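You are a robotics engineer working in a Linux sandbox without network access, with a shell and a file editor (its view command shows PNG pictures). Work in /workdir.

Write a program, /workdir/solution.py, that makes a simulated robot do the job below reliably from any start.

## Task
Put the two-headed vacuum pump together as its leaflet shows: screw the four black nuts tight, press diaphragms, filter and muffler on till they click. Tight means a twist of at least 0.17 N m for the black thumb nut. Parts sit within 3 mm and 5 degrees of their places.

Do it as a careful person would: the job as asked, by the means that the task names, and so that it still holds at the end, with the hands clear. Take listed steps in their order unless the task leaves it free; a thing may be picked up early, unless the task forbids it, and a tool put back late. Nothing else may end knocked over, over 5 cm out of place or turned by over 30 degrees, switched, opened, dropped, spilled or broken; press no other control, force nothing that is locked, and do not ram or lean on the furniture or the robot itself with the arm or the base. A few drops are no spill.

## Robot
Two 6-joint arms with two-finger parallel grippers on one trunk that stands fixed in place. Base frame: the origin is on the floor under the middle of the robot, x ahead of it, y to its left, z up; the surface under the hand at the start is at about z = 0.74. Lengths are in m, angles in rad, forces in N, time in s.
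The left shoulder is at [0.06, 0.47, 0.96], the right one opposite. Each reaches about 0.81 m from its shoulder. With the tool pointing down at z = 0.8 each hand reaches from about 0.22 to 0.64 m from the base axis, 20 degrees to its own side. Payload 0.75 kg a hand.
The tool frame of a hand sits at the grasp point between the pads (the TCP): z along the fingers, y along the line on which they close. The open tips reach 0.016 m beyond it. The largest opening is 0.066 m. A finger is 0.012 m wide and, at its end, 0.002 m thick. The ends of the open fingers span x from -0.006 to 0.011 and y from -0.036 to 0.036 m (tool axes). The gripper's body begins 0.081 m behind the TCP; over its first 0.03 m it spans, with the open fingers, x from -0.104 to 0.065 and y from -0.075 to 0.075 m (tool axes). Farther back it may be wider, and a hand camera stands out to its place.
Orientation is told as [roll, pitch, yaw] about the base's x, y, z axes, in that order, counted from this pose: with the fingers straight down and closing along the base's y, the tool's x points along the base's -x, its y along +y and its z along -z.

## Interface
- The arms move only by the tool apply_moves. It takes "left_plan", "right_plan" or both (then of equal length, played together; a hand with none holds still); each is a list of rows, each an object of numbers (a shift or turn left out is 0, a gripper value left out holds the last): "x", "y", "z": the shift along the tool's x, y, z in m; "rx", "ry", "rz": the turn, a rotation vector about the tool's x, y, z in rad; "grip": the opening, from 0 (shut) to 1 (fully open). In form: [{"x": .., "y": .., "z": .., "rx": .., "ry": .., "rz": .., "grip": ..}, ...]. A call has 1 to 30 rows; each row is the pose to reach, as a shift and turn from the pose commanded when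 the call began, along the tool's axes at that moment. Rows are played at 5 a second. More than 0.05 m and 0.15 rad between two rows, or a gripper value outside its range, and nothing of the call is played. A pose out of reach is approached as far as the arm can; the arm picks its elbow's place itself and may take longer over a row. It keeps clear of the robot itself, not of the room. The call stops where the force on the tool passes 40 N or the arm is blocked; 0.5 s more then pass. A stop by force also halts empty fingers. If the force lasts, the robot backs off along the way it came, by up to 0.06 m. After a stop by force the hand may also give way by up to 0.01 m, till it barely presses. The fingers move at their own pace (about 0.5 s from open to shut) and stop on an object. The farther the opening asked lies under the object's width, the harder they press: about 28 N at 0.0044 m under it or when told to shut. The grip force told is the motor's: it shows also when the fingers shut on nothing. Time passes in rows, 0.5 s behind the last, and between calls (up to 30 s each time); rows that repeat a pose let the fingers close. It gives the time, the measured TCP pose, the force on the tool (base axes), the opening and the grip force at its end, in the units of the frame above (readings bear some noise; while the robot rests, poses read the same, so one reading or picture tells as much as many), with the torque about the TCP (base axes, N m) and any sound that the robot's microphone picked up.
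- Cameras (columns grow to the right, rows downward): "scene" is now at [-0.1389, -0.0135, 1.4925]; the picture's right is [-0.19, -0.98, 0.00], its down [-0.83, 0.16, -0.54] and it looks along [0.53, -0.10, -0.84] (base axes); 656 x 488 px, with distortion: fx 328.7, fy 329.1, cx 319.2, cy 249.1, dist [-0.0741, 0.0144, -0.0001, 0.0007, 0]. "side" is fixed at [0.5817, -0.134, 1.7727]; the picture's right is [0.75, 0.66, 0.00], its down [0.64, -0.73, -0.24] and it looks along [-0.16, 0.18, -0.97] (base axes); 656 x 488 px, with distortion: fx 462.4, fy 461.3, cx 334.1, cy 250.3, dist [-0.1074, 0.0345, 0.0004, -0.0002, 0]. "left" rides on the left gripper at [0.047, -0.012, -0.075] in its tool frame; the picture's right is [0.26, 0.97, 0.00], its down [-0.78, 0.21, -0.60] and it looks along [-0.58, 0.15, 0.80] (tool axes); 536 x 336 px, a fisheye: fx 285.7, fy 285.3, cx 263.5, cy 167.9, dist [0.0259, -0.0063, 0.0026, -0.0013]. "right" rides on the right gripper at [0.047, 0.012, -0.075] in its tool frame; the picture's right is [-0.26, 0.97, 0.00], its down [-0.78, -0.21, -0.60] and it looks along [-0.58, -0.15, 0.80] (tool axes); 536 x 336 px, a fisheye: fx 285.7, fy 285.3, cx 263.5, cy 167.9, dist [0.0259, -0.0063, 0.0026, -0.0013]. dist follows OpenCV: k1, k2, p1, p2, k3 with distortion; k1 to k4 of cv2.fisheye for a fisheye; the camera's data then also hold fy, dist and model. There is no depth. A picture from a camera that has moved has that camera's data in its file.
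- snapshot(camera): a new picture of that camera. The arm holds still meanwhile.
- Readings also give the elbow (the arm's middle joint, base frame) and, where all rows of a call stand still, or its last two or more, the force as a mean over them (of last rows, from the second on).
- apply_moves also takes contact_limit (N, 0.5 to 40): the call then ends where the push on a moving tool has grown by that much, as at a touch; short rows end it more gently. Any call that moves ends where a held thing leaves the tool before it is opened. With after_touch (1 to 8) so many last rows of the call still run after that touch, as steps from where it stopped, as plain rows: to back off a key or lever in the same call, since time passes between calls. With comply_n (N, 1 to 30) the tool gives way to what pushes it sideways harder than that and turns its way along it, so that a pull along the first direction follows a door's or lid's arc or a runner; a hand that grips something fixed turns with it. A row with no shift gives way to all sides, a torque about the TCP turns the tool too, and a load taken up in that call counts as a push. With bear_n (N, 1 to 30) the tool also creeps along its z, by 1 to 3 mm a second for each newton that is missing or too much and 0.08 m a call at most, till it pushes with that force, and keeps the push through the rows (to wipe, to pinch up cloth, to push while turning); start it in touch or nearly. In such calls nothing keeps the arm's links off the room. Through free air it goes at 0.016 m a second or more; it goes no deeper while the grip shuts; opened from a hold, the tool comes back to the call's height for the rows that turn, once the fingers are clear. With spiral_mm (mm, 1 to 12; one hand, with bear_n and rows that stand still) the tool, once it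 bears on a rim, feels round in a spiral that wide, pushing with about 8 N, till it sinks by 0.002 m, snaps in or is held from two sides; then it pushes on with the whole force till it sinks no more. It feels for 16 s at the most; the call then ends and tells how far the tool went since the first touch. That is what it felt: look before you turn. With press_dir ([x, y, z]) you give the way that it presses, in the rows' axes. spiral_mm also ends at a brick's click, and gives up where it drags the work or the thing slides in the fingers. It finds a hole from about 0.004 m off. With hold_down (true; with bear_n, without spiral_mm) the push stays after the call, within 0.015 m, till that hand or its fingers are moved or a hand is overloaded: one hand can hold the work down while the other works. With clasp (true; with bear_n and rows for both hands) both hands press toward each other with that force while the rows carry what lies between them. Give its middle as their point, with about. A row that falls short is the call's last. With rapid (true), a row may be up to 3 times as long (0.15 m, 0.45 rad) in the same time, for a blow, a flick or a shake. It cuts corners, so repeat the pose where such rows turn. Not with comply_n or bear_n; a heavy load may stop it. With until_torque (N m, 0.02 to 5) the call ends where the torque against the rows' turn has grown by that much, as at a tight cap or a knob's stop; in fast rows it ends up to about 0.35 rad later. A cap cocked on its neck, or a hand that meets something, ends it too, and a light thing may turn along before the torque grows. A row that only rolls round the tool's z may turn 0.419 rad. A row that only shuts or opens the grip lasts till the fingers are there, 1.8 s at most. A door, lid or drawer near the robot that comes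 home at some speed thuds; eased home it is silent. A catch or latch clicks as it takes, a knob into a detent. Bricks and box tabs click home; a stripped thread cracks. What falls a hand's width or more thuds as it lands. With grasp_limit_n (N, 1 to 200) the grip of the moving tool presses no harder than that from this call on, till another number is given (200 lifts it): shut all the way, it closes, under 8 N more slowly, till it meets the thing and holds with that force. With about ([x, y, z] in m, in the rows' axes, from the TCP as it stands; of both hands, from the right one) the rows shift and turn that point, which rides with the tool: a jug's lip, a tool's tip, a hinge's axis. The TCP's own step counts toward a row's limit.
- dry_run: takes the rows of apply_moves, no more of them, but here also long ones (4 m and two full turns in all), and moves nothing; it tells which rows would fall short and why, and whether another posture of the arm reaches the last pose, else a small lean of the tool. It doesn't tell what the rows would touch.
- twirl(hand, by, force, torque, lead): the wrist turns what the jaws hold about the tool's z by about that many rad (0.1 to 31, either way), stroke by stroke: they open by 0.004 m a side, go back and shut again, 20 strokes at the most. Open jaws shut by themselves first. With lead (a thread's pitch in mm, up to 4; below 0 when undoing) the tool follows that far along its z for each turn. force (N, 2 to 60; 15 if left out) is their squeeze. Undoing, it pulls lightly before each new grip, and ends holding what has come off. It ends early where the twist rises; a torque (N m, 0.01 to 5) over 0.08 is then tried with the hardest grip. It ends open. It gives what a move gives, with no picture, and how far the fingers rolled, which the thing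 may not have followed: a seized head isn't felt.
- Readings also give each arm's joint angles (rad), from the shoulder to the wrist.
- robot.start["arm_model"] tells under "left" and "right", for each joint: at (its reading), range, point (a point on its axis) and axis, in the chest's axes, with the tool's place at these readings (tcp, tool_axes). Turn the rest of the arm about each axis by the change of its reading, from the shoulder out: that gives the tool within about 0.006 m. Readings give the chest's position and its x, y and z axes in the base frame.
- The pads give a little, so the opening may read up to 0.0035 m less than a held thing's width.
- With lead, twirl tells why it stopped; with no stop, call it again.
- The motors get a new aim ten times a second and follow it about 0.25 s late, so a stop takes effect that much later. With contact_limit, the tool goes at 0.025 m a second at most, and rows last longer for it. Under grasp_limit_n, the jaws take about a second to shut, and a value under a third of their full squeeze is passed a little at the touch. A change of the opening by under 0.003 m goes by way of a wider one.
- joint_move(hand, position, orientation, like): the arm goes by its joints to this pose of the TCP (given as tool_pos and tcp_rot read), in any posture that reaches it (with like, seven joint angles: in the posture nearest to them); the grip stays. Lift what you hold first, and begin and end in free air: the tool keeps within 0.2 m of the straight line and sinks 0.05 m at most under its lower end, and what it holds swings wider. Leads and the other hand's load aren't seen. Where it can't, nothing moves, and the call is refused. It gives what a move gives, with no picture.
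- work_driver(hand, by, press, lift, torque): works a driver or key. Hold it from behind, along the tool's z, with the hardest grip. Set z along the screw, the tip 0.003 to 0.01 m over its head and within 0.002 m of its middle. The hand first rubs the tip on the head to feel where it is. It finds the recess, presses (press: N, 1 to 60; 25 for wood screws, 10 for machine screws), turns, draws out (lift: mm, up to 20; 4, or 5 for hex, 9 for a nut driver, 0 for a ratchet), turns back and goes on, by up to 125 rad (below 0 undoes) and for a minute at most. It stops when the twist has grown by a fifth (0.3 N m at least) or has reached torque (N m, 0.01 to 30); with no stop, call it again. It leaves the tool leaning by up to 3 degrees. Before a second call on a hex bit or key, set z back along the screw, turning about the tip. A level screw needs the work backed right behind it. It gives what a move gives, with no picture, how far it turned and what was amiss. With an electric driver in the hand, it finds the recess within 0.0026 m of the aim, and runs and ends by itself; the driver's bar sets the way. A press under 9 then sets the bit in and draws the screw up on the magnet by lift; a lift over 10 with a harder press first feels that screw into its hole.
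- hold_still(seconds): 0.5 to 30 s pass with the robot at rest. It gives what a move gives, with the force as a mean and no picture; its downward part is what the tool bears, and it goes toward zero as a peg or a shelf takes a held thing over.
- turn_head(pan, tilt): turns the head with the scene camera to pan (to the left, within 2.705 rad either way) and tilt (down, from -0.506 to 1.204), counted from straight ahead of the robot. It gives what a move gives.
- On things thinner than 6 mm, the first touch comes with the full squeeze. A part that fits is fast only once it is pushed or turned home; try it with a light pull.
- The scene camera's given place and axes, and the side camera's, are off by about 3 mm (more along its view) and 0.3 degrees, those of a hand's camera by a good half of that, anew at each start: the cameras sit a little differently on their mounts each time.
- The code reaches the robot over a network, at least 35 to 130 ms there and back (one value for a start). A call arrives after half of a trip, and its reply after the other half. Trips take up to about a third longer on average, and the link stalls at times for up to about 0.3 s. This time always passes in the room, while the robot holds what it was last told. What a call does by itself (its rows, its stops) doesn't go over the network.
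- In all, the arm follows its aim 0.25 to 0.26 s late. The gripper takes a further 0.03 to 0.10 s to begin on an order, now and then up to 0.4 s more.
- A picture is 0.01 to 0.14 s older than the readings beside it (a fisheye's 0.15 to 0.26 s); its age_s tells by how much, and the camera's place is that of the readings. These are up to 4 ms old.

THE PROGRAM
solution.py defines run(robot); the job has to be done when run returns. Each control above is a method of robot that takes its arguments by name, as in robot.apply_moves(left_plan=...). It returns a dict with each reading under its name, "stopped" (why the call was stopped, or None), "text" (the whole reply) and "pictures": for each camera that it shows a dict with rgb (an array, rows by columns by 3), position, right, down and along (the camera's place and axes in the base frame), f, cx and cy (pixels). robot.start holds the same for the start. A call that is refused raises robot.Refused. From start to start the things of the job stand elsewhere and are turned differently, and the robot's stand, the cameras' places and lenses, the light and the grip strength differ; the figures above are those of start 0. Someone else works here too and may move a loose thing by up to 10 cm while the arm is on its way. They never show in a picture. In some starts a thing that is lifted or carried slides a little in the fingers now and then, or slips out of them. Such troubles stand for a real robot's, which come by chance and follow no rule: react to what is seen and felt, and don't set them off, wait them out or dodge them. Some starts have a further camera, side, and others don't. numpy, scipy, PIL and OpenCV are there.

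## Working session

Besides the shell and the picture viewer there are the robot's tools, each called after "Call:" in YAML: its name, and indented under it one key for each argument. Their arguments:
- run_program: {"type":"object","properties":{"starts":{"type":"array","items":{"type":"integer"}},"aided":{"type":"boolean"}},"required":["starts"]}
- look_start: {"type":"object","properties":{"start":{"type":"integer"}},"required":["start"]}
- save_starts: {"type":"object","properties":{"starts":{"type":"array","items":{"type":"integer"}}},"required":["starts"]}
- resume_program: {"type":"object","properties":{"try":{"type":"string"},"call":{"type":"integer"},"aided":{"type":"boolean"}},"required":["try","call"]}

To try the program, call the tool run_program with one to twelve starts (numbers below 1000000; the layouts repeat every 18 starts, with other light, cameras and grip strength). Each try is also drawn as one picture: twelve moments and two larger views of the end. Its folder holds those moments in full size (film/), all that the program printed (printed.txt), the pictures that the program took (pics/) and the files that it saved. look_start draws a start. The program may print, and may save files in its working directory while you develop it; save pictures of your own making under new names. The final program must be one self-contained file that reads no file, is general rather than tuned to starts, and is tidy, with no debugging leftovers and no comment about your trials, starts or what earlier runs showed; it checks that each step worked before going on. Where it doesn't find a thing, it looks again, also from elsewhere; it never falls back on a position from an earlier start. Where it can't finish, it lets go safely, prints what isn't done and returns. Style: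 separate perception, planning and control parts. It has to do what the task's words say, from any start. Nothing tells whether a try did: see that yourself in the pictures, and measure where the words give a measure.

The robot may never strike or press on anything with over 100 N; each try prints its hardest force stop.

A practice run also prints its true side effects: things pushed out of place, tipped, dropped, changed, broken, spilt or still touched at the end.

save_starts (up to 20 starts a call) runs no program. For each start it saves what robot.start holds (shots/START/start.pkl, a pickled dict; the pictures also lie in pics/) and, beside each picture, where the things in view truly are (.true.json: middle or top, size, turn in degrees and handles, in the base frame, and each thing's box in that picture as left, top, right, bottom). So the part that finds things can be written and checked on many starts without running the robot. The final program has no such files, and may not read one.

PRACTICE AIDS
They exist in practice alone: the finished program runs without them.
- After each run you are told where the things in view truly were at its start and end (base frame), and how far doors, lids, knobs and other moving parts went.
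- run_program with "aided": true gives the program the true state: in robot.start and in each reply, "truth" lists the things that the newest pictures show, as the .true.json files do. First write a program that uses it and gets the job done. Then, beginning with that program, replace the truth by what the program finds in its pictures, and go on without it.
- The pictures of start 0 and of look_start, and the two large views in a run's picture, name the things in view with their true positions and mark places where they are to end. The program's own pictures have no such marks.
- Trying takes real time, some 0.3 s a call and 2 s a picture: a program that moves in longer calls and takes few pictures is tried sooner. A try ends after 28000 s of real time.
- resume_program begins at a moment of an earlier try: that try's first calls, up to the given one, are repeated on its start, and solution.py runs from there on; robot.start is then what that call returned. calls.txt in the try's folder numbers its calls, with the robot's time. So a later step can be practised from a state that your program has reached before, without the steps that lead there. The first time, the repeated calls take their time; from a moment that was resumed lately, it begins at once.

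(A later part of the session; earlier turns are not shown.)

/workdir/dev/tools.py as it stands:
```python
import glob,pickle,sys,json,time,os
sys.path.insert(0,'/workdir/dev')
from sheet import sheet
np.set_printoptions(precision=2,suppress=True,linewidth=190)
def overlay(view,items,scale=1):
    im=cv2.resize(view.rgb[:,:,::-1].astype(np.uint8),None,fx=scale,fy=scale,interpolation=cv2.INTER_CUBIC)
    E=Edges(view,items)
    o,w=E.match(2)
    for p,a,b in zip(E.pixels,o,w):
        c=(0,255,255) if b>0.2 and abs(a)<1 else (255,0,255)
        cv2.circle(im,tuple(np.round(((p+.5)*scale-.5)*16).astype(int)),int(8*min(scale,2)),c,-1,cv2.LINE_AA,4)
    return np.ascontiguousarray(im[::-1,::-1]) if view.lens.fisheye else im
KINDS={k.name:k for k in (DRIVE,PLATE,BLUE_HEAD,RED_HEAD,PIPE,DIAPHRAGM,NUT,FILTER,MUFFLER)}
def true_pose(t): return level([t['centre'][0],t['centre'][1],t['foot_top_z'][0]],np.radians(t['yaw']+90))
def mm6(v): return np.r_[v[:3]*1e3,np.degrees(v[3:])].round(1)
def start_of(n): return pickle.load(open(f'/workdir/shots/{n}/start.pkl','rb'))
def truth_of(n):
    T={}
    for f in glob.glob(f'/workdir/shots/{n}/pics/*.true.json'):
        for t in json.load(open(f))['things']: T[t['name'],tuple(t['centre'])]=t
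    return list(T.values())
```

```bash
cd /workdir; cat src/f_control.py src/g_handling.py
```

```text
# ======================================================================
# Control: one arm
# ======================================================================

FULL_OPENING = 0.066
ROW_TIME = 0.2
STIFFNESS = np.array([90.0, 170.0, 350.0, 20.0, 50.0, 15.0])  # N m per rad that a joint trails its order


def eased(rows):
    """Shares of a move, row by row, with a soft start and end."""
    s = np.arange(1, rows + 1) / rows
    return s * s * (3 - 2 * s)


class Arm:
    """Moves one arm. Its joints stick and sag, so each is told to go farther by the lag that it shows.

    q: the joints as read. order: as last told, of which push is meant to press. adrift: that order is uncertain.
    twist: the torque that the hand bears about the upright, the joints' friction included.
    """

    def __init__(self, robot, side):
        self.robot, self.side = robot, side
        self.model = ArmModel(robot.start, side)
        self.tool, self.reading = Body(Pose()), None
        self.trim, self.push, self.burden, self.sounds = np.zeros((2, 6)), np.zeros(6), 0.0, ""
        self.take_in(robot.start)
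        self.first_picture, self.camera = robot.start["pictures"][side], None
        self.mount = self.reading.inv @ camera_pose(self.first_picture)
        self.order, self.adrift = self.q + self.lag(self.q).mean(0), True

    def take_in(self, reply):
        """Updates what is known of the arm from a reply; the tool's position refines the coarser joint readings."""
        value = {name: reply[f"{self.side}_{name}"] for name in
                 ("tool_pos", "tcp_rot", "joint angles", "grip_width", "wrist_torque")}
        reading = Pose(value["tool_pos"], Rotation.from_euler("xyz", value["tcp_rot"]).as_matrix() @ TOOL_DOWN)
        q = np.array(value["joint angles"])[JOINTS]
        pose, jacobian = self.model.forward(q)
        weight = np.repeat([3.0 / MM, 1.0], 3)
        slope = jacobian * weight[:, None]
        self.q = q + np.linalg.solve(slope.T @ slope + np.eye(6), slope.T @ (pose.step_to(reading) * weight))
        if self.reading is not None:
            self.model.fade(span(self.reading, reading))
        self.reading, self.opening, self.stopped = reading, value["grip_width"], reply.get("stopped")
        self.sounds += "".join(line for line in reply.get("text", "").splitlines() if line.startswith("heard"))
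        self.twist = value["wrist_torque"][2]
        self.tool.pose = reading.moved(self.model.offset(self.q)[0])

    def lag(self, q):
        """By how much the order leads each joint as it turns down (first row) and up (second row)."""
        rise = self.model.forward(q)[1][2]
        lever, sag = abs(rise[1]), rise * self.burden / STIFFNESS
        return self.trim + sag + 1e-3 * np.array([[-2.0, -17 - 54 * lever, -14.0, -2.0, -3.0, -2.0],
                                                  [2.3, 5 - 17 * lever, -1.0, 2.5, 2.0, 2.0]])

    def play(self, orders, opening=None, **options):
        """Sends joint orders as tool moves, with one opening for all or one each. Returns whether all were played."""
        rows, grips = [self.order], [None]
        longest = 3.0 if options.get("rapid") else 1.0
        for order, grip in zip(orders, np.broadcast_to(opening, len(orders))):
            step = self.model.forward(rows[-1])[0].step_to(self.model.forward(order)[0])
            count = int(max(np.linalg.norm(step[:3]) / 0.045, np.linalg.norm(step[3:]) / 0.13) / longest) + 1
            rows += list(np.linspace(rows[-1], order, count + 1)[1:])
            grips += [grip] * count
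        poses = [self.model.forward(q)[0] for q in rows]
        for first in range(0, len(rows) - 1, 30):
            plan = []
            for pose, grip in zip(poses[first + 1:first + 31], grips[first + 1:]):
                local = poses[first].inv @ pose
                plan.append(dict(zip(("x", "y", "z", "rx", "ry", "rz"), np.r_[local.p, turn_vector(local.R)].tolist())))
                if grip is not None:
                    plan[-1]["grip"] = float(np.clip(grip / FULL_OPENING, 0, 1))
            try:
                self.take_in(self.robot.apply_moves(**{self.side + "_plan": plan}, **options))
            except self.robot.Refused as refusal:
                raise Trouble(f"a move was refused ({refusal})") from refusal
            self.order = rows[first + len(plan)]
            if self.stopped or np.abs(self.order - self.q).max() > 0.3:
                self.order, self.push, self.adrift = self.q + np.clip(0, *self.lag(self.q)), np.zeros(6), True
                return False
        return True

    def follow(self, path, free=True, lead_in=0, rest=0, push=None, **options):
        """Takes the joints along a path of readings; with push, they are told to go farther by so much.

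        free: nothing is touched, so the miss tells of the lag. lead_in: rows that first take up the joints' slack.
        rest: rows that stand still at the end.
        """
        low, high = self.lag(self.q)
        share = np.clip((self.order - self.push - self.q - low) / (high - low), 0, 1)
        orders, before, push = [], self.q, np.zeros(6) if push is None else push
        if lead_in:
            share = np.clip(share + (path[len(path) // 3] - before + push) / 0.7e-3, 0, 1)
            orders = [before + low + share * (high - low) + self.push] * lead_in
        if np.ndim(push) < 2:
            push = np.linspace(self.push, push, len(path) + 1)[1:]
        for q, self.push in zip(path, push):
            share = np.clip(share + (q - before) / 0.7e-3, 0, 1)
            low, high = self.lag(q)
            orders.append(q + low + share * (high - low) + self.push)
            before = q
        done = self.play(orders + orders[-1:] * rest, **options)
        held_up = self.model.forward(self.q)[1][2] @ (self.q - path[-1]) > 6 * MM
        if done and free and not self.adrift and not held_up:
            driven = np.array([share == 0, share == 1])
            self.trim += np.clip(path[-1] - self.q, -0.01, 0.01) * (0.11 * driven.any(0) + 0.05 * driven)
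        return done

    def joints_for(self, pose, near=None):
        q = self.model.solve(pose, near)
        if q is None:
            raise Trouble("a pose is out of reach")
        return q

    def glide(self, target, speed=0.08, **options):
        """Moves the tool along a straight line to a true pose."""
        start, goal = self.model.forward(self.q)[0], self.joints_for(target, self.q)
        step = start.step_to(self.model.forward(goal)[0])
        path = [self.q]
        for s in eased(int(span(self.tool.pose, target) / (speed * ROW_TIME)) + 1):
            q = self.model.solve(start.moved(s * step), path[-1], true=False)
            path.append(self.q + s * (goal - self.q) if q is None else q)
        return self.follow(path[1:], **options)

    def withdraw(self, distance, speed, **options):
        """Draws the hand up and back."""
        self.glide(self.model.drawn_in(backed_off(self.tool.pose, distance)), speed, free=False, **options)

    def trace(self, poses, **options):
        """Moves the tool through these true poses, one a row."""
        path = [self.q]
        for pose in poses:
            path.append(self.joints_for(pose, path[-1]))
        return self.follow(path[1:], **options)

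    def swing(self, target, **options):
        """Moves by the joints, through free air."""
        goal = self.joints_for(target)
        rows = max(np.linalg.norm(target.p - self.tool.pose.p) / 0.028, np.abs(goal - self.q).max() / 0.14)
        done = self.follow([self.q + s * (goal - self.q) for s in eased(int(rows) + 2)], free=False, **options)
        return done and self.arrive(target)

    def fly(self, target, speed, **options):
        """Moves along a straight line, through free air."""
        return self.glide(target, speed, **options) and self.arrive(target)

    def arrive(self, target):
        """Ends a move through free air. A hand that is far off has lost track of its orders, and is anchored anew."""
        if self.adrift or np.linalg.norm(self.tool.pose.p - target.p) > 7 * MM:
            self.anchor(self.joints_for(target))
        return np.linalg.norm(self.tool.pose.p - target.p) < 0.03

    def anchor(self, q):
        """Gives the arm an absolute order, so that it is known again what the next rows start from."""
        order, self.adrift = q + self.lag(q).mean(0), True
        pose = self.model.forward(order)[0]
        angles = Rotation.from_matrix(pose.R @ TOOL_DOWN).as_euler("xyz")
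        try:
            self.take_in(self.robot.joint_move(hand=self.side, position=pose.p.tolist(), orientation=angles.tolist(),
                                               like=np.insert(order, 2, 0.0).tolist()))
        except self.robot.Refused:
            return
        self.order, self.push, self.adrift = order, np.zeros(6), False

    def jacobian(self, focus):
        """How the tool shifts at the point focus (in its own frame), and how it turns, with each joint."""
        jacobian = self.model.forward(self.q)[1]
        jacobian[:3] += np.cross(jacobian[3:].T, self.tool.pose.R @ focus).T
        return jacobian

    def miss(self, target, focus):
        """The step that would bring the tool to the target, taken at the point focus (in the tool's frame)."""
        return np.r_[target(focus) - self.tool.pose(focus), self.tool.pose.step_to(target)[3:]]

    def settle(self, target, tolerance, focus=PAD, tries=3):
        """Corrects the pose in small steps, by the light joints where they can do it."""
        for _ in range(tries):
            miss = self.miss(target, focus)
            if np.all(np.abs(miss) < tolerance):
                return True
            slope = self.jacobian(focus) / tolerance[:, None]
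            for free in ([0, 3, 4, 5], [0, 1, 3, 4, 5], range(6)):
                step = np.zeros(6)
                step[free] = np.linalg.solve(slope[:, free].T @ slope[:, free] + np.eye(len(free)) / 0.03 ** 2,
                                             slope[:, free].T @ (miss / tolerance))
                if np.abs(miss / tolerance - slope @ step).max() < 0.6:
                    break
            if not self.follow([self.q + step], rest=1):
                break
        return bool(np.all(np.abs(self.miss(target, focus)) < tolerance))

    def yielding(self, force):
        """How much farther the joints must be told to go for the fingertips to press with this force."""
        return self.jacobian(PAD)[:3].T @ force / STIFFNESS

    def press(self, force, rows=3):
        """Bears down with this force where the tool stands."""
        self.follow([self.q] * rows, free=False, lead_in=1, rest=1, push=self.yielding(-force * UP))

    def feel_round(self, focus, centre, reach):
        """Keeps the push and rubs the point focus to and fro over a level patch round centre, by the lighter joints."""
        outward = level((0, 0, 0), self.model.heading(self.tool.pose.p))
        rows = np.arange(1, 29)
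        along = np.sin(rows * np.pi / 2) * np.minimum(1, np.minimum(rows, 29 - rows) / 3)
        across = 1.5 * np.sin(rows * np.pi / 14)
        light = np.linalg.pinv(self.jacobian(focus)[:3] * [1, 0, 1, 0.5, 1, 0]) * np.array([[1, 0, 1, 0.5, 1, 0]]).T
        patch = outward(reach * np.column_stack([along, across, 0 * rows])) + (centre - self.tool.pose(focus)) * LEVEL
        self.follow(self.q + patch @ light.T, free=False, rest=1, push=self.push)

    @property
    def clicked(self):
        """Whether a catch was heard to take, and not to let go since."""
        return self.sounds.rfind("snap") > self.sounds.rfind("pop")

    @property
    def empty(self):
        """Whether fingers that were told to shut have lost what they held."""
        return self.opening < 4 * MM or "left the tool" in (self.stopped or "")

    def grip(self, opening, **options):
        self.play([self.order], opening, **options)

    def view(self):
        """A new picture from the hand. The first one, taken with open fingers, also tells how the camera sits."""
        picture = self.robot.snapshot(camera=self.side)["pictures"][self.side]
        if self.camera is None:
            self.mount = find_mount([self.first_picture, picture], self.mount, self.opening)
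            self.camera = Camera(picture, self.mount, self.tool)
        fingers = finger_mask(Lens(picture), self.mount, self.opening, picture["rgb"].shape[:2], 4)
        return View(picture, self.camera, fingers)

    def slack(self):
        return np.linalg.cholesky(self.model.offset(self.q)[1])

    def learn(self):
        """Keeps what the last fit has told of the tool's true pose."""
        self.model.learn(self.q, self.reading.step_to(self.tool.pose), self.tool.spread)


# ======================================================================
# Control: looking, carrying and laying down
# ======================================================================

# By how much the tool may miss a pose: three shifts and three turns.
POISED = np.array([2 * MM, 2 * MM, 4 * MM, 0.04, 0.04, 0.04])
ROUGH = np.array([1.5 * MM, 1.5 * MM, 1.5 * MM, 0.03, 0.03, 0.03])
CENTRED = np.array([0.7 * MM, 0.7 * MM, 1.5 * MM, 0.03, 0.03, 0.03])
FINE = np.array([0.6 * MM, 0.6 * MM, 2.0 * MM, 0.025, 0.025, 0.01])

HEAD_PLAY = np.array([10 * MM] * 3 + [0.015] * 3)

# Steps from which a poorly seen part is sought anew: one in the fingers, one on the drive, one on the mat.
SLIDES = np.outer([0, -3, -6, -9, -12, -16, 3], np.eye(6)[2]) * MM
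LIFTS = np.outer([0, 3, 6, 10, 15, 20], np.eye(6)[2]) * MM
NUDGES = np.vstack([np.outer([0, 4, -4, 9, -9, 15, -15], np.eye(6)[0]), np.outer([4, -4, 8, -8], np.eye(6)[1])]) * MM


class Handler:
    """Looks, gets about, and takes parts up and puts them down, with one arm at a time."""

    def __init__(self, robot):
        self.robot, self.bench = robot, Bench()
        self.arms = [Arm(robot, side) for side in ("left", "right")]
        self.models = [arm.model for arm in self.arms]
        self.busy, self.scene, self.gripped = None, None, 0.0

    def look(self, arm, searches=NARROW, sweep=0.0, at=None):
        """Takes a picture from the hand and updates all that it shows; the part at is sought more widely."""
        view = arm.view()
        if sweep:
            sweep_aim(view, self.bench.items, arm.tool, sweep)
        self.bench.track(view, arm.tool, arm.slack(), searches)
        arm.learn()
        if self.bench.astray:
            self.bench.seek_drive(view, 0.03, 0.15)
        if at and at.support < 0.7:
            nudges = NUDGES @ np.kron(np.eye(2), at.place.R.T)
            refit(view, self.bench.items, at, SLIDES if at.parent is arm.tool else LIFTS if at.parent else nudges)
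            if at.support < 0.7 and at.parent is None:
                self.bench.reconsider(view, at)
        self.bench.review(view)
        return view

    def overlook(self):
        """Looks over the whole bench from the head, with both arms out of the way."""
        self.use(None)
        picture = self.robot.snapshot(camera="scene")["pictures"]["scene"]
        self.scene = self.scene or Camera(picture, camera_pose(picture))
        view = View(picture, self.scene)
        if self.bench.drive:
            self.bench.track(view, self.scene, np.diag(HEAD_PLAY), NARROW)
            if self.bench.astray:
                self.bench.seek_drive(view, 0.1, 0.4)
        self.bench.review(view)
        self.bench.map_ground(view)

    def get_ready(self):
        """Clears the head's view, finds the parts and learns both hands' true places."""
        for arm in self.arms:
            self.park(arm)
        for pan, tilt in ((0.0, 0.85), (0.2, 0.95), (-0.2, 0.75)):
            self.robot.turn_head(pan=pan, tilt=tilt)
            self.robot.hold_still(seconds=0.5)
            self.scene = None
            self.overlook()
            if self.bench.drive:
                break
        else:
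            raise Trouble("the pump drive is not to be seen")
        for arm in reversed(self.arms):
            self.calibrate(arm)

    def calibrate(self, arm):
        """Looks at the drive from three sides, which tells how far the hand lies from where it is read."""
        self.use(arm)
        centre = self.bench.drive.pose.p
        for back, height, swing, tilt, sweep in ((0.17, 0.2, 0.0, 0.1, 0.12), (0.11, 0.16, -0.5, 0.4, 0.04),
                                                 (0.11, 0.16, 0.5, 0.4, 0.04)):
            heading = arm.model.heading(centre) + swing
            self.travel(arm, leaning(level(centre, heading)([-back, 0, height]), heading, tilt))
            self.look(arm, WIDE, sweep)

    def find(self, kind):
        """The loose parts of this kind; where one is missing, looks again from the head and from both hands."""
        if kind in self.bench.missing():
            self.overlook()
        for arm, side in zip(self.arms, (1, -1)):
            for x, y, heading, tilt in ((0.45, 0.2, -0.3, 0.1), (0.3, 0.12, -0.5, -0.1), (0.5, 0.18, -1.0, 0.5)):
                if kind in self.bench.missing():
                    self.use(arm)
                    self.travel(arm, leaning([x, side * y, TABLE + 0.2], side * heading, tilt))
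                    self.look(arm, WIDE)
        return self.bench.loose([kind])

    def load(self, arm):
        return next((item for item in self.bench.items if item.parent is arm.tool), None)

    def travel(self, arm, target, opening=None):
        """Up, across and down to a pose."""
        load = self.load(arm)
        rise, over = plan_route(arm.model, arm.tool.pose, target, max(arm.opening, opening or 0), load,
                                self.bench.others(load))
        direct = span(over, target) <= 3 * MM
        if not ((span(arm.tool.pose, rise) <= 3 * MM or arm.fly(rise, 0.12, free=False))
                and arm.swing(over, opening=opening, rest=int(direct)) and (direct or arm.fly(target, 0.1, rest=1))):
            self.check_grip(arm)
            raise Trouble("the hand was stopped on its way")

    def park(self, arm):
        if arm.tool.pose.p[2] < TABLE + 0.16:
            arm.withdraw(TABLE + 0.17 - arm.tool.pose.p[2], 0.12)
        arm.swing(Pose([0.3, np.sign(arm.model.shoulder[1]) * 0.34, TABLE + 0.26], TOOL_DOWN), opening=FULL_OPENING)

    def use(self, arm):
        """Makes way for this arm, or for none."""
        if self.busy not in (arm, None):
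            self.park(self.busy)
        self.busy = arm

    def arm_for(self, plan):
        self.use(self.arms[self.models.index(plan.model)])
        return self.busy

    def check_place(self, arm, item, expected, searches=NARROW):
        """Looks whether a part is still where the hand is going for it."""
        like = Likeness(self.look(arm, searches, at=item), item, self.bench.items)
        belied = (item.edges > 20 and item.support < 0.35) or (like.seen > 0.4 and like.inside < 0.5)
        if belied and item in self.bench.loose():
            self.bench.items.remove(item)
        if item not in self.bench.items or span(expected, item.place) > 0.02:
            raise Trouble(f"the {item.kind.name} is no longer where it was")

    def close_in(self, arm, item, grip, opening):
        """Brings the open fingers round a part."""
        expected = item.place
        self.travel(arm, arm.model.drawn_in(backed_off(expected @ grip, 0.04)), opening)
        self.check_place(arm, item, expected, WIDE)
        arm.glide(backed_off(item.place @ grip, 0.014), 0.05, rest=1)
        self.check_place(arm, item, expected)
        arm.settle(backed_off(item.place @ grip, 0.014), POISED, tries=2)
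        arm.glide((item.place @ grip).shifted(2 * MM * UP), 0.04, lead_in=1)
        arm.settle(item.place @ grip, ROUGH)
        self.check_place(arm, item, expected)
        arm.settle(item.place @ grip, CENTRED, tries=2)

    def take(self, arm, plan):
        """Grips a part, and checks its width between the pads."""
        item = plan.item
        self.close_in(arm, item, plan.grip, plan.hold.opening)
        arm.grip(0.0)
        if abs(arm.opening + MM - plan.hold.width) > 3.5 * MM:
            raise Trouble(f"the fingers did not close on the {item.kind.name}")
        item.attach(arm.tool, HELD)
        arm.burden = item.kind.weight
        self.note_grip(arm, item, plan.hold)

    def note_grip(self, arm, item, hold):
        """Keeps the width of the grip, whose middle now lies midway between the pads."""
        self.gripped, item.pose = arm.opening, item.pose.shifted([0, -item.pose(hold.at)[1], 0])

    def check_grip(self, arm):
        """Feels by the opening whether the part has left the fingers, or has slid down till they caught it anew."""
        load = self.load(arm)
        if load and arm.empty:
            self.bench.items.remove(load)
            arm.burden = 0.0
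            raise Trouble(f"the {load.kind.name} slipped out of the fingers")
        if load and arm.opening < self.gripped - 8 * MM:
            load.pose = load.pose.shifted(-0.016 * UP @ arm.tool.pose.R)
            self.note_grip(arm, load, min(load.kind.holds, key=lambda hold: abs(hold.width - arm.opening)))
            raise Trouble(f"the {load.kind.name} has slid down in the fingers")

    def check_load(self, arm, plan, searches=NARROW):
        """Looks whether the part is still in the fingers, and how it sits there."""
        self.check_grip(arm)
        self.look(arm, searches, at=plan.item)

    def let_go(self, arm, plan, parent, play, push=0.0):
        arm.burden = 0.0
        arm.press(push, 2)
        arm.grip(plan.hold.opening)
        plan.item.attach(parent, play)

    def back_off(self, arm, item):
        arm.withdraw(0.04, 0.07, lead_in=1, rest=1)
        return self.look(arm, at=item)

    def lay_down(self, arm, plan, goal):
        """Sets the held part on the mat and draws the hand back."""
        item = plan.item
        self.travel(arm, goal.shifted(0.015 * UP) @ item.pose.inv)
        self.check_load(arm, plan, WIDE)
        arm.glide(goal.shifted(-2 * MM * UP) @ item.pose.inv, 0.04, free=False, lead_in=1, rest=1)
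        if goal is not plan.origin and item.place.p[2] > TABLE + 9 * MM:
            raise Trouble(f"something lies where the {item.kind.name} was to go")
        self.let_go(arm, plan, None, LYING)
        item.pose = Pose([*item.pose.p[:2], goal.p[2]], about_z(item.pose.yaw - goal.yaw) @ goal.R)
        item.come_to_rest()
        self.back_off(arm, item)

    def rake(self, arm, plan):
        """Draws a part along with the far elbow of the held pipe, and lays the pipe back."""
        pipe, part, expected = plan.item, plan.part, plan.part.place

        def tool_at(shift):
            return plan.goal.shifted(part.place.p - expected.p + shift) @ pipe.pose.inv

        self.travel(arm, tool_at(HOVER * UP))
        self.check_load(arm, plan)
        self.check_place(arm, part, expected, WIDE)
        arm.settle(tool_at(HOVER * UP), POISED, pipe.pose(plan.hook))
        arm.glide(tool_at(0.0), 0.03, lead_in=1)
        arm.settle(tool_at(0.0), ROUGH, pipe.pose(plan.hook))
        end = tool_at(plan.pull)
        self.bench.items.remove(part)
        arm.glide(end, 0.03, free=False, lead_in=1)
        arm.glide(end.shifted(0.03 * UP - 0.005 * unit(plan.pull)), 0.05, lead_in=1, rest=1)
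        self.check_load(arm, plan)
        self.lay_down(arm, plan, plan.origin)

    def shift_drive(self, arm, plan):
        """Slides the drive over the mat."""
        drive = plan.item
        self.take(arm, plan)
        for _ in range(3):
            left = (plan.goal.p - drive.place.p) * LEVEL
            if np.linalg.norm(left) > 4 * MM:
                arm.glide(arm.tool.pose.shifted(left), 0.03, free=False, lead_in=1, rest=1,
                          push=arm.yielding(8 * unit(left)))
        self.let_go(arm, plan, None, GUESSED)
        drive.pose = level([*drive.pose.p[:2], TABLE], drive.pose.yaw)
        self.back_off(arm, drive)
        drive.play = STANDING

    def free_hand(self, plan):
        """After a step that failed: puts back what the hand holds, and draws it away."""
        arm = self.busy
        for _ in range(3):
            try:
                if self.load(arm):
                    return self.lay_down(arm, plan, plan.origin)
                arm.grip(max(arm.opening, plan.hold.opening))
                return self.back_off(arm, None)
            except Trouble as trouble:
                print(f"While letting go: {trouble}.")
        raise Trouble("the hand cannot be freed")
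```

```bash
cd /workdir; cat src/h_job.py; cat dev/x_fall.py; cat dev/t9.py dev/t11.py
```

```text
# ======================================================================
# Control: the job
# ======================================================================

LIGHT_GRIP, OPEN_GRIP = 22 * MM, NUT.holds[0].opening
CLICK_FORCES = (4, 8, 13, 18)


class Turner:
    """A hand at work on one nut. heading is where it stands in its swing."""

    def __init__(self, arm, nut, strokes):
        self.arm, self.nut, self.strokes, self.heading = arm, nut, strokes, strokes.first

    def rows_to(self, heading, pace):
        start, self.heading = self.heading, heading
        return list(start + (heading - start) * eased(int(abs(heading - start) / pace) + 2))

    def stroke(self, first, last, grip, pace):
        """Swings the open fingers back to the heading first (unless None), shuts them to grip and turns on to last.

        Returns whether the stroke ran to its end.
        """
        back = [] if first is None else [self.heading] + self.rows_to(first, 0.39)
        shut = [] if first is None else [first] * (1 if grip else 4)
        on = self.rows_to(last, pace)
        poses = [self.strokes.tool_at(self.nut, heading) for heading in back + shut + on]
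        push = np.outer([0] * len(back + shut) + [1] * len(on), self.arm.yielding(-1.0 * UP))
        opening = [OPEN_GRIP] * len(back) + [grip] * len(shut + on)
        return self.arm.trace(poses, free=False, rapid=True, opening=opening, push=push)

    def wring(self, grip):
        """One slow stroke in steps, since the twist rises and falls from flat to flat. Returns the twists read."""
        middle, swing = (self.strokes.first + self.strokes.last) / 2, min(self.strokes.width / 2, 0.45)
        twists = []
        for count, heading in enumerate(np.linspace(middle + swing, middle - swing, 7)[1:]):
            if not self.stroke(None if count else middle + swing, heading, grip, 0.08):
                raise Trouble("the hand was stopped in tightening a nut")
            twists.append(self.arm.twist)
        return twists


class Job(Handler):
    """Fits the parts in the leaflet's order. filled holds the part at each seat, done the seats that are finished."""

    def __init__(self, robot):
        super().__init__(robot)
        self.filled, self.done, self.plan = {}, [], None

    def rise(self, seat):
        """How far the part at this seat stands over its place."""
        return self.filled[seat].pose.p[2] - seat.pose.p[2]

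    def enter(self, arm, plan, seat):
        """Brings the held part over what guides it, and lowers it till it is caught there. Returns where it belongs."""
        item, yaw = plan.item, plan.goal.yaw - self.bench.drive.pose.yaw

        def goal():
            return self.bench.drive.pose @ seat.pose @ level((0, 0, 0), yaw)

        def tool_at(height):
            return goal().shifted(height * UP) @ item.pose.inv

        def caught(depth):
            return arm.clicked or item.place.p[2] - goal().p[2] < seat.mouth - depth

        self.travel(arm, tool_at(seat.mouth + HOVER))
        for _ in range(4):
            self.check_load(arm, plan)
            item.play = HELD
            arm.glide(tool_at(seat.mouth + 4 * MM), 0.03, lead_in=1, rest=1)
            self.check_load(arm, plan, (4, 2))
            if self.bench.astray:
                raise Trouble("the pump drive is no longer where it was")
            arm.settle(tool_at(seat.mouth + 3 * MM), FINE, item.pose.p)
            arm.glide(tool_at(seat.mouth - 2.5 * MM), 0.015, free=False, lead_in=1)
            arm.press(3)
            for reach in (1.5 * MM, 3 * MM):
                if not caught(4 * MM):
                    arm.feel_round(item.pose.p, goal().p, reach)
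            if caught(2.5 * MM):
                return goal()
            arm.press(0, 2)
            arm.glide(tool_at(seat.mouth + 9 * MM), 0.04, free=False, lead_in=1, rest=1)
            item.play = JOSTLED
        raise Trouble(f"the {seat.name} does not go on")

    def press_home(self, arm, item, seat, goal):
        """Pushes the held part down its guide: till it rests, or ever harder till it clicks."""
        def home():
            return arm.clicked if seat.way == "clicked" else item.place.p[2] - goal.p[2] < 2 * MM

        for force in CLICK_FORCES if seat.way == "clicked" else (4, 7):
            if not home():
                arm.glide(goal @ item.pose.inv, 0.03, free=False, rest=1, push=arm.yielding(-force * UP))
        if not home():
            arm.press(6)
            arm.feel_round(item.pose.p, goal.p, 1.5 * MM)

    def mount(self, arm, plan, seat):
        """Puts the held part on at its seat, lets go and looks whether it has stayed. A nut is only set on."""
        item, arm.sounds = plan.item, ""
        goal = self.enter(arm, plan, seat)
        if seat.way == "screwed":
            goal = goal.shifted(THREAD * UP)
        else:
            self.press_home(arm, item, seat, goal)
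        self.let_go(arm, plan, self.bench.drive, PLACED, 1.5)
        item.pose = self.bench.drive.pose.inv @ goal
        like = Likeness(self.back_off(arm, item), item, self.bench.items)
        if not arm.clicked and item.support < 0.35 and ("thud" in arm.sounds or like.seen > 0.3 and like.inside < 0.6):
            self.bench.items.remove(item)
            raise Trouble(f"the {seat.name} fell off")
        self.filled[seat] = item

    def fill(self, seat):
        """Gets a part to this seat, in as many carries as it takes."""
        place, failures = self.bench.drive.pose(seat.pose.p * [1, 3, 1]), 0
        for _ in range(12):
            parts = sorted(self.find(seat.kind), key=lambda item: np.linalg.norm(item.place.p - place))
            plans = (plan_fetch(self.bench, item, seat, self.models, detour=failures >= 2) for item in parts)
            plan = next(filter(None, plans), None)
            if plan is None:
                raise Trouble(f"no {seat.kind.name} is to be had for the {seat.name}")
            try:
                self.carry_out(plan, seat)
                failures = 0
            except Trouble as trouble:
                self.recover(seat, trouble)
                failures = (failures + 1) % 4
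            if seat in self.filled:
                return
        raise Trouble(f"the {seat.name} could not be fitted")

    def recover(self, seat, trouble):
        """Frees the hand after a step that failed, and looks for what has been lost."""
        print(f"{seat.name}: {trouble}; trying again.")
        if self.busy:
            self.free_hand(self.plan)
        if self.bench.missing() or self.bench.astray:
            self.overlook()

    def carry_out(self, plan, seat):
        """Does one planned carry."""
        arm, self.plan = self.arm_for(plan), plan
        if plan.item is self.bench.drive:
            return self.shift_drive(arm, plan)
        self.take(arm, plan)
        among_studs = plan.origin.p[2] > TABLE + 0.05
        arm.glide(arm.tool.pose.shifted((0.04 if among_studs else 0.015) * UP), 0.06, lead_in=1, rest=1)
        self.check_load(arm, plan)
        if isinstance(plan, Raking):
            self.rake(arm, plan)
        elif plan.is_relay:
            self.lay_down(arm, plan, plan.goal)
        else:
            self.mount(arm, plan, seat)

    def push_on(self, seat, touch):
        """Pushes a part down with the closed fingertips. Returns whether they find it at its seat."""
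        item = self.filled[seat]
        plan = plan_push(self.bench, item, touch, self.models)
        if plan is None:
            return False
        arm = self.arm_for(plan)
        arm.sounds = ""

        def tool_at(height):
            return level([*item.place.p[:2], TABLE + seat.pose.p[2] + height], item.place.yaw) @ plan.grip

        def home():
            return arm.clicked if seat.way == "clicked" else arm.tool.pose.p[2] - tool_at(0).p[2] < 1.5 * MM

        self.travel(arm, tool_at(seat.mouth + 0.015), 0.0)
        self.look(arm, at=item)
        arm.glide(tool_at(0), 0.02, free=False, lead_in=1)
        for force in CLICK_FORCES if seat.way == "clicked" else (4, 7):
            if force == 4 or not home():
                arm.press(force)
            if force < 10 and not home():
                arm.feel_round(PAD, tool_at(0)(PAD), 1.5 * MM)
        seated = home()
        self.back_off(arm, item)
        return seated

    def secure(self, seat):
        """Pushes a part to its seat, unless it was heard to click in, or was laid on and is seen to sit."""
        item = self.filled[seat]
        seen = seat.way == "laid" and item.support > 0.6 and self.rise(seat) < 1.8 * MM and item.pose.lean < 0.04
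        if self.busy.clicked if seat.way == "clicked" else seen:
            return
        for _ in range(2):
            if all([self.push_on(seat, touch) for touch in item.kind.touches]):
                return
        raise Trouble(f"the {seat.name} does not sit")

    def reach_nut(self, seat):
        """Brings a hand round the nut at this seat, and feels whether it is there."""
        nut = self.filled[seat]
        strokes = plan_strokes(self.bench, nut, seat, self.models)
        if strokes is None:
            raise Trouble(f"there is no room to turn the {seat.name}")
        arm, nut.play = self.arm_for(strokes), THREADED
        self.close_in(arm, nut, nut.place.inv @ strokes.tool_at(nut, strokes.first), OPEN_GRIP)
        arm.grip(0.0)
        if arm.opening < LIGHT_GRIP / 2 and nut.support < 0.35:
            self.bench.items.remove(self.filled.pop(seat))
            raise Trouble(f"the {seat.name} is gone")
        return Turner(arm, nut, strokes)

    def spin_down(self, seat):
        """Runs a nut down its thread with a light grip, which may lose it once it is down. Returns the hand at work."""
        turner = self.reach_nut(seat)
        nut = turner.nut
        for count in range(turner.strokes.needed(min(THREAD, self.rise(seat) + MM))):
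            if turner.stroke(turner.strokes.first, turner.strokes.last, LIGHT_GRIP, 0.3):
                nut.pose = nut.pose.shifted(-min(turner.strokes.advance, self.rise(seat)) * UP)
                if count % 5 == 0:
                    turner.arm.grip(OPEN_GRIP)
                    self.look(turner.arm)
            else:
                turner.arm.grip(OPEN_GRIP)
                self.back_off(turner.arm, nut)
                turner = self.reach_nut(seat)
                if self.rise(seat) < MM:
                    break
        return turner

    def screw_down(self, seat):
        """Spins a nut down, then turns it with the hardest grip till the fingers slip round it."""
        turner = self.spin_down(seat)
        arm, nut = turner.arm, turner.nut
        idle, peaks = np.median(turner.wring(OPEN_GRIP)), []
        while len(peaks) < 3 or (len(peaks) < 8 and min(peaks[-2:]) < TIGHT):
            peaks.append(max(turner.wring(0.0)) - idle)
        arm.grip(OPEN_GRIP)
        self.back_off(arm, nut)
        if min(peaks[-2:]) < TIGHT or (nut.support > 0.6 and self.rise(seat) > 1.5 * MM):
            raise Trouble(f"the {seat.name} is not tight")

    def finish(self, seat):
        """Makes fast the part at this seat."""
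        make_fast = self.screw_down if seat.way == "screwed" else self.secure
        for _ in range(4):
            if seat not in self.filled:
                self.fill(seat)
            try:
                make_fast(seat)
            except Trouble as trouble:
                self.recover(seat, trouble)
            else:
                self.filled[seat].play = FITTED
                self.done.append(seat)
                return
        raise Trouble(f"the {seat.name} could not be made fast")

    def assemble(self):
        self.get_ready()
        for seat in SEATS:
            self.finish(seat)
        self.use(None)

    def give_up(self):
        """Puts down what is held, as far as that can be done, and clears the hands."""
        for step in (lambda: self.busy and self.free_hand(self.plan), lambda: self.use(None)):
            try:
                step()
            except (Trouble, self.robot.Refused) as trouble:
                print(f"While letting go: {trouble}.")


def run(robot):
    job = Job(robot)
    try:
        job.assemble()
    except (Trouble, robot.Refused) as trouble:
        print(f"Stopped: {trouble}.")
        job.give_up()
    left = [seat.name for seat in SEATS if seat not in job.done]
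    print("Not done: " + ", ".join(left) + "." if left else "The pump is put together.")

SCREW=lambda seat:False
import random
RNG=random.Random(int.from_bytes(os.urandom(4),'little')); FALL=dict(armed=False,fell=False,count=0)
_swing=Arm.swing; _play=Arm.play
def swing(self,target,**k):
    job=JOB[0]; it=job and job.load(self)
    FALL['armed']=bool(it and it.kind in (PLATE,RED_HEAD,BLUE_HEAD) and RNG.random()<P_FALL and job.plan.goal is not None)
    try: return _swing(self,target,**k)
    finally: FALL['armed']=False
def play(self,orders,opening=None,**k):
    if not FALL['armed']: return _play(self,orders,opening,**k)
    FALL['armed']=False; n=RNG.randrange(1,len(orders)); orders=orders[:n+2]
    w=self.opening; _play(self,orders,[0.0]*n+[min(w+.005,.066)]*(len(orders)-n),**k)
    _play(self,[self.order],min(w+.01,.066)); _play(self,[self.order]*2,0.0)
    FALL['fell']=True; FALL['count']+=1; print(f'FALL row {n} of',len(orders)); return False
Arm.swing=swing; Arm.play=play
P_FALL=0.5
def dump(job,tag,view):
    D=named()
    class P(pickle.Pickler):
        def persistent_id(s,o): return ('r',) if o is job.robot else D.get(id(o))
    with open(f'fall_{job.robot.n:04d}_{tag}.pkl','wb') as f: P(f).dump((job,view,things(job)))
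class Done(BaseException): pass
_recover=Job.recover
def recover(self,seat,trouble):
    fell,FALL['fell']=FALL['fell'],False; kind=self.plan.item.kind
    _recover(self,seat,trouble)
    if not fell: return
    self.overlook(); T=[t for t in things(self) if t['name'] in KINDS]
    fitted=[i.place.p for i in self.filled.values()]
    bad=[t for t in T if t['tilt']>3 or (t['foot_top_z'][0]>.743 and not any(np.hypot(*(p-t['centre'])[:2])<.01 and abs(p[2]-t['foot_top_z'][0])<.003 for p in fitted))]
    print('FELL',kind.name,'BAD' if bad else 'fine',[(t['name'],t['centre'],t['yaw'],t['tilt'],t['foot_top_z']) for t in bad])
    if bad and COLLECT:
        dump(self,'head',self.bench.overview); t=([t for t in bad if t['name']==kind.name]+bad)[0]; c=np.array(t['centre'])
        for arm in sorted(self.arms,key=lambda a:np.linalg.norm(a.model.shoulder-c)):
            self.use(arm); h=arm.model.heading(c)
            for back,height,tilt in ((0.11,0.16,0.4),(0.04,0.13,0.3)):
                pose=arm.model.drawn_in(leaning(level([*c[:2],max(TABLE,c[2]-.02)],h)([-back,0,height]),h,tilt))
                try:
                    arm.withdraw(0.03,0.1); arm.swing(pose,opening=.066,rest=1); v=self.look(arm,WIDE); dump(self,arm.side[0],v)
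                except Trouble as e: print(e)
        raise Done
Job.recover=recover
COLLECT=True
def assemble(self):
    self.get_ready()
    try:
        for seat in SEATS[:6]: self.finish(seat)
    except Done: pass
    self.use(None)
Job.assemble=assemble
# detector on the head pictures: saved starts (arms in the way) and the runs' first overlooks
exec(open('/workdir/dev/base.py').read())
import re
from multiprocessing import Pool
cv2.setNumThreads(1)
def pic(path):
    d=json.load(open(path+'.json')); d['rgb']=cv2.imread(path+'.png')[:,:,::-1].copy(); return d
LAY={}
def layout(n):
    n%=18
    if n not in LAY:
        T=[]
        for m in [k for k in list(range(18))+list(range(1000,1080)) if k%18==n]:
            for t in truth_of(m):
                if t['name'] in KINDS and not any(u['name']==t['name'] and np.hypot(*np.subtract(u['centre'],t['centre'])[:2])<.01 for u in T): T.append(t)
        LAY[n]=T
    return LAY[n]
def cases(kind):
    if kind=='shots': return [(n,f'/workdir/shots/{n}/pics/000_scene') for n in list(range(18))+list(range(1000,1080))]
    C={}
    for r in sorted(glob.glob('/workdir/runs/0[2-9]*')):
        f=sorted(glob.glob(r+'/pics/0*_scene.json'))
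        if len(f)>1 and int(os.path.basename(f[1])[:3])<12: C[int(r.split('start')[1])]=f[1][:-5]
    return sorted(C.items())
def score(n,b):
    T=layout(n); D=[t for t in T if t['name']=='pump drive'][0]
    if not b.drive: return n,None,[],[]
    off=np.array(D['centre'][:2])-b.drive.pose.p[:2]; left=list(T); false=[]
    for it in b.items:
        c=[t for t in left if t['name']==it.kind.name and np.hypot(*(it.place.p[:2]+off-t['centre'][:2]))<.012 and (not it.kind.period or abs(wrap(it.place.yaw-true_pose(t).yaw,it.kind.period))<.15)]
        if c: left.remove(c[0])
        else: false.append((it.kind.name[-7:],*((it.place.p[:2]+off)*1e3).round().astype(int).tolist()))
    return n,off,false,[(t['name'][-7:],*(np.array(t['centre'][:2])*1e3).round().astype(int).tolist()) for t in left]
def one(c):
    p=pic(c[1]); v=View(p,Camera(p,camera_pose(p))); b=Bench(); b.review(v); return score(c[0],b)
if __name__=='__main__':
  for kind in sys.argv[1:]:
    with Pool(2) as P: R=P.map(one,cases(kind))
    from collections import Counter
    print(kind,len(R),'no drive',[n for n,o,f,m in R if o is None or np.hypot(*o)>.03])
    print('false',[(n,f) for n,o,f,m in R if f]); print('missed',Counter(x[0] for n,o,f,m in R for x in m))
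    if kind=='runs': print([(n,m) for n,o,f,m in R if m])
# offline: whole job's plans and routes for each layout
exec(open('/workdir/dev/sim.py').read())
from multiprocessing import Pool
def route(b,m,a,c,opening,load):
    calls=[0]; P=m.passage
    def counted(*x): calls[0]+=1; calls.append(P(*x)); return calls[-1]
    m.passage=counted; way=plan_route(m,a,c,opening,load,b.others(load)); del m.passage
    bad='' if calls[-1] else '!UNSOLVED'
    if calls[0]>=(15 if load else 12): bad+='!TOP'
    for p,q in ((a,way[0]),(way[1],c)):
        for s in np.linspace(0,1,5):
            r=m.solve(p.moved(s*p.step_to(q)))
            if r is None or r[4]<.25: bad+='!LEG'; break
    return f'{calls[0]}{bad}'
def job(n):
    b,models=bench_of(n); story=[]; t0=time.time(); at={}
    for seat in SEATS:
        place=b.drive.pose(seat.pose.p*[1,3,1])
        for _ in range(8):
            parts=sorted(b.loose([seat.kind]),key=lambda i:np.linalg.norm(i.place.p-place))
            if not parts: story.append('none'); break
            plan=next(filter(None,(plan_fetch(b,i,seat,models) for i in parts)),None)
            if plan is None: return n,story+['FAIL '+seat.name]
            m,it=plan.model,plan.item; home=Pose([0.3,np.sign(m.shoulder[1])*0.34,TABLE+0.26],TOOL_DOWN)
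            r1=route(b,m,at.get(m,home),backed_off(it.place@plan.grip,.04),plan.hold.opening,None); r2=''
            if it is not b.drive:
                keep=it.pose; src=(it.place@plan.grip).shifted(.015*UP); it.parent=Body(src); it.pose=plan.grip.inv
                r2=route(b,m,src,plan.goal.shifted((.015 if plan.is_relay else seat.mouth+HOVER)*UP)@plan.grip,plan.hold.width,it); it.parent=None; it.pose=keep
            at={m:backed_off(plan.goal@plan.grip,.04)}
            tag=f"{it.kind.name.split()[-1][:3]}{'LR'[m is models[1]]}{plan.cost:.0f}"+(f'({r1},{r2})' if '!' in r1+r2 or VERB else '')
            if isinstance(plan,Raking):
                plan.part.pose=plan.part.pose.shifted(plan.pull-.017*unit(plan.pull)); story.append(f'RAKE-{tag}{(plan.part.pose.p[:2]*1e3).round()}')
            elif it is b.drive: b.drive.pose=plan.goal; story.append(f'SHIFT{((plan.goal.p-b.origin.p)[:2]*1e3).round()}')
            elif plan.is_relay: it.pose=plan.goal; story.append('r-'+tag)
            else:
                it.pose=plan.goal; it.attach(b.drive,FITTED)
                if plan.cost>9 or '(' in tag: story.append(tag)
                break
        else: return n,story+['LOOP '+seat.name]
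    return n,story+[f'{time.time()-t0:.0f}s']
VERB=0
if __name__=='__main__':
    with Pool(2) as P:
        for n,s in P.imap(job,[int(a) for a in sys.argv[1:]] or range(18)): print(n,*s,flush=True)
```

```bash
cd /workdir; export OMP_NUM_THREADS=1 OPENBLAS_NUM_THREADS=1; cat dev/base.py; time python3 dev/t9.py runs shots 2>&1 | cut -c1-1500
```

```text
import glob,pickle,sys,json,time,os
sys.path.insert(0,'/workdir/dev')
for _f in sorted(glob.glob('/workdir/src/*.py')): exec(compile(open(_f).read(),_f,'exec'))
exec(compile(open('/workdir/dev/tools.py').read(),'tools.py','exec'))
runs 96 no drive []
false [(1, [('umb nut', 642, -154)]), (54, [('umb nut', 663, -89)]), (126, [('umb nut', 662, -90)])]
missed Counter({'aphragm': 39, 'umb nut': 4, 'e plate': 3})
[(0, [('aphragm', 662, -94)]), (1, [('aphragm', 650, -146), ('umb nut', 325, -123)]), (13, [('aphragm', 633, -103)]), (27, [('aphragm', 649, -104)]), (28, [('aphragm', 648, -97)]), (34, [('aphragm', 636, 70)]), (50, [('aphragm', 636, -130)]), (52, [('aphragm', 636, 70)]), (54, [('aphragm', 662, -94), ('umb nut', 361, -104)]), (60, [('e plate', 581, -201), ('aphragm', 668, -195)]), (63, [('aphragm', 649, -104)]), (64, [('aphragm', 648, -97)]), (67, [('aphragm', 633, -103)]), (68, [('aphragm', 636, -130)]), (70, [('aphragm', 636, 70)]), (72, [('aphragm', 662, -94)]), (77, [('e plate', 536, 140), ('aphragm', 628, 142)]), (82, [('aphragm', 648, -97)]), (100, [('aphragm', 648, -97)]), (102, [('umb nut', 395, -126)]), (103, [('aphragm', 633, -103)]), (104, [('aphragm', 636, -130)]), (106, [('aphragm', 636, 70)]), (108, [('aphragm', 662, -94)]), (117, [('aphragm', 649, -104)]), (118, [('aphragm', 648, -97)]), (121, [('aphragm', 633, -103)]), (122, [('aphragm', 636, -130)]), (124, [('aphragm', 636, 70)]), (126, [('aphragm',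 662, -94), ('umb nut', 425, -155)]), (128, [('e plate', 562, 126)]), (135, [('aphragm', 649, -104)]), (136, [('aphragm', 648, -97)]), (139, [('aphragm', 633, -103)]), (140, [('aphragm', 636, -130)]), (142, [('aphragm', 636, 70)]), (144, [('aphragm', 662, -94)]), (153, [('aphragm', 649, -104)]), (154, [('aphragm', 648, -97)]), (157, [('aphragm', 633, -103)]), (158, [('aphragm', 636, -130)])]
shots 98 no drive []
false [(1003, [(' filter', 651, -219)]), (1059, [('aphragm', 645, -337)])]
missed Counter({'aphragm': 97, 'e plate': 37, ' filter': 26, 'muffler': 7, 'umb nut': 1})
real	4m47.599s
user	9m6.798s
sys	0m7.067s
```

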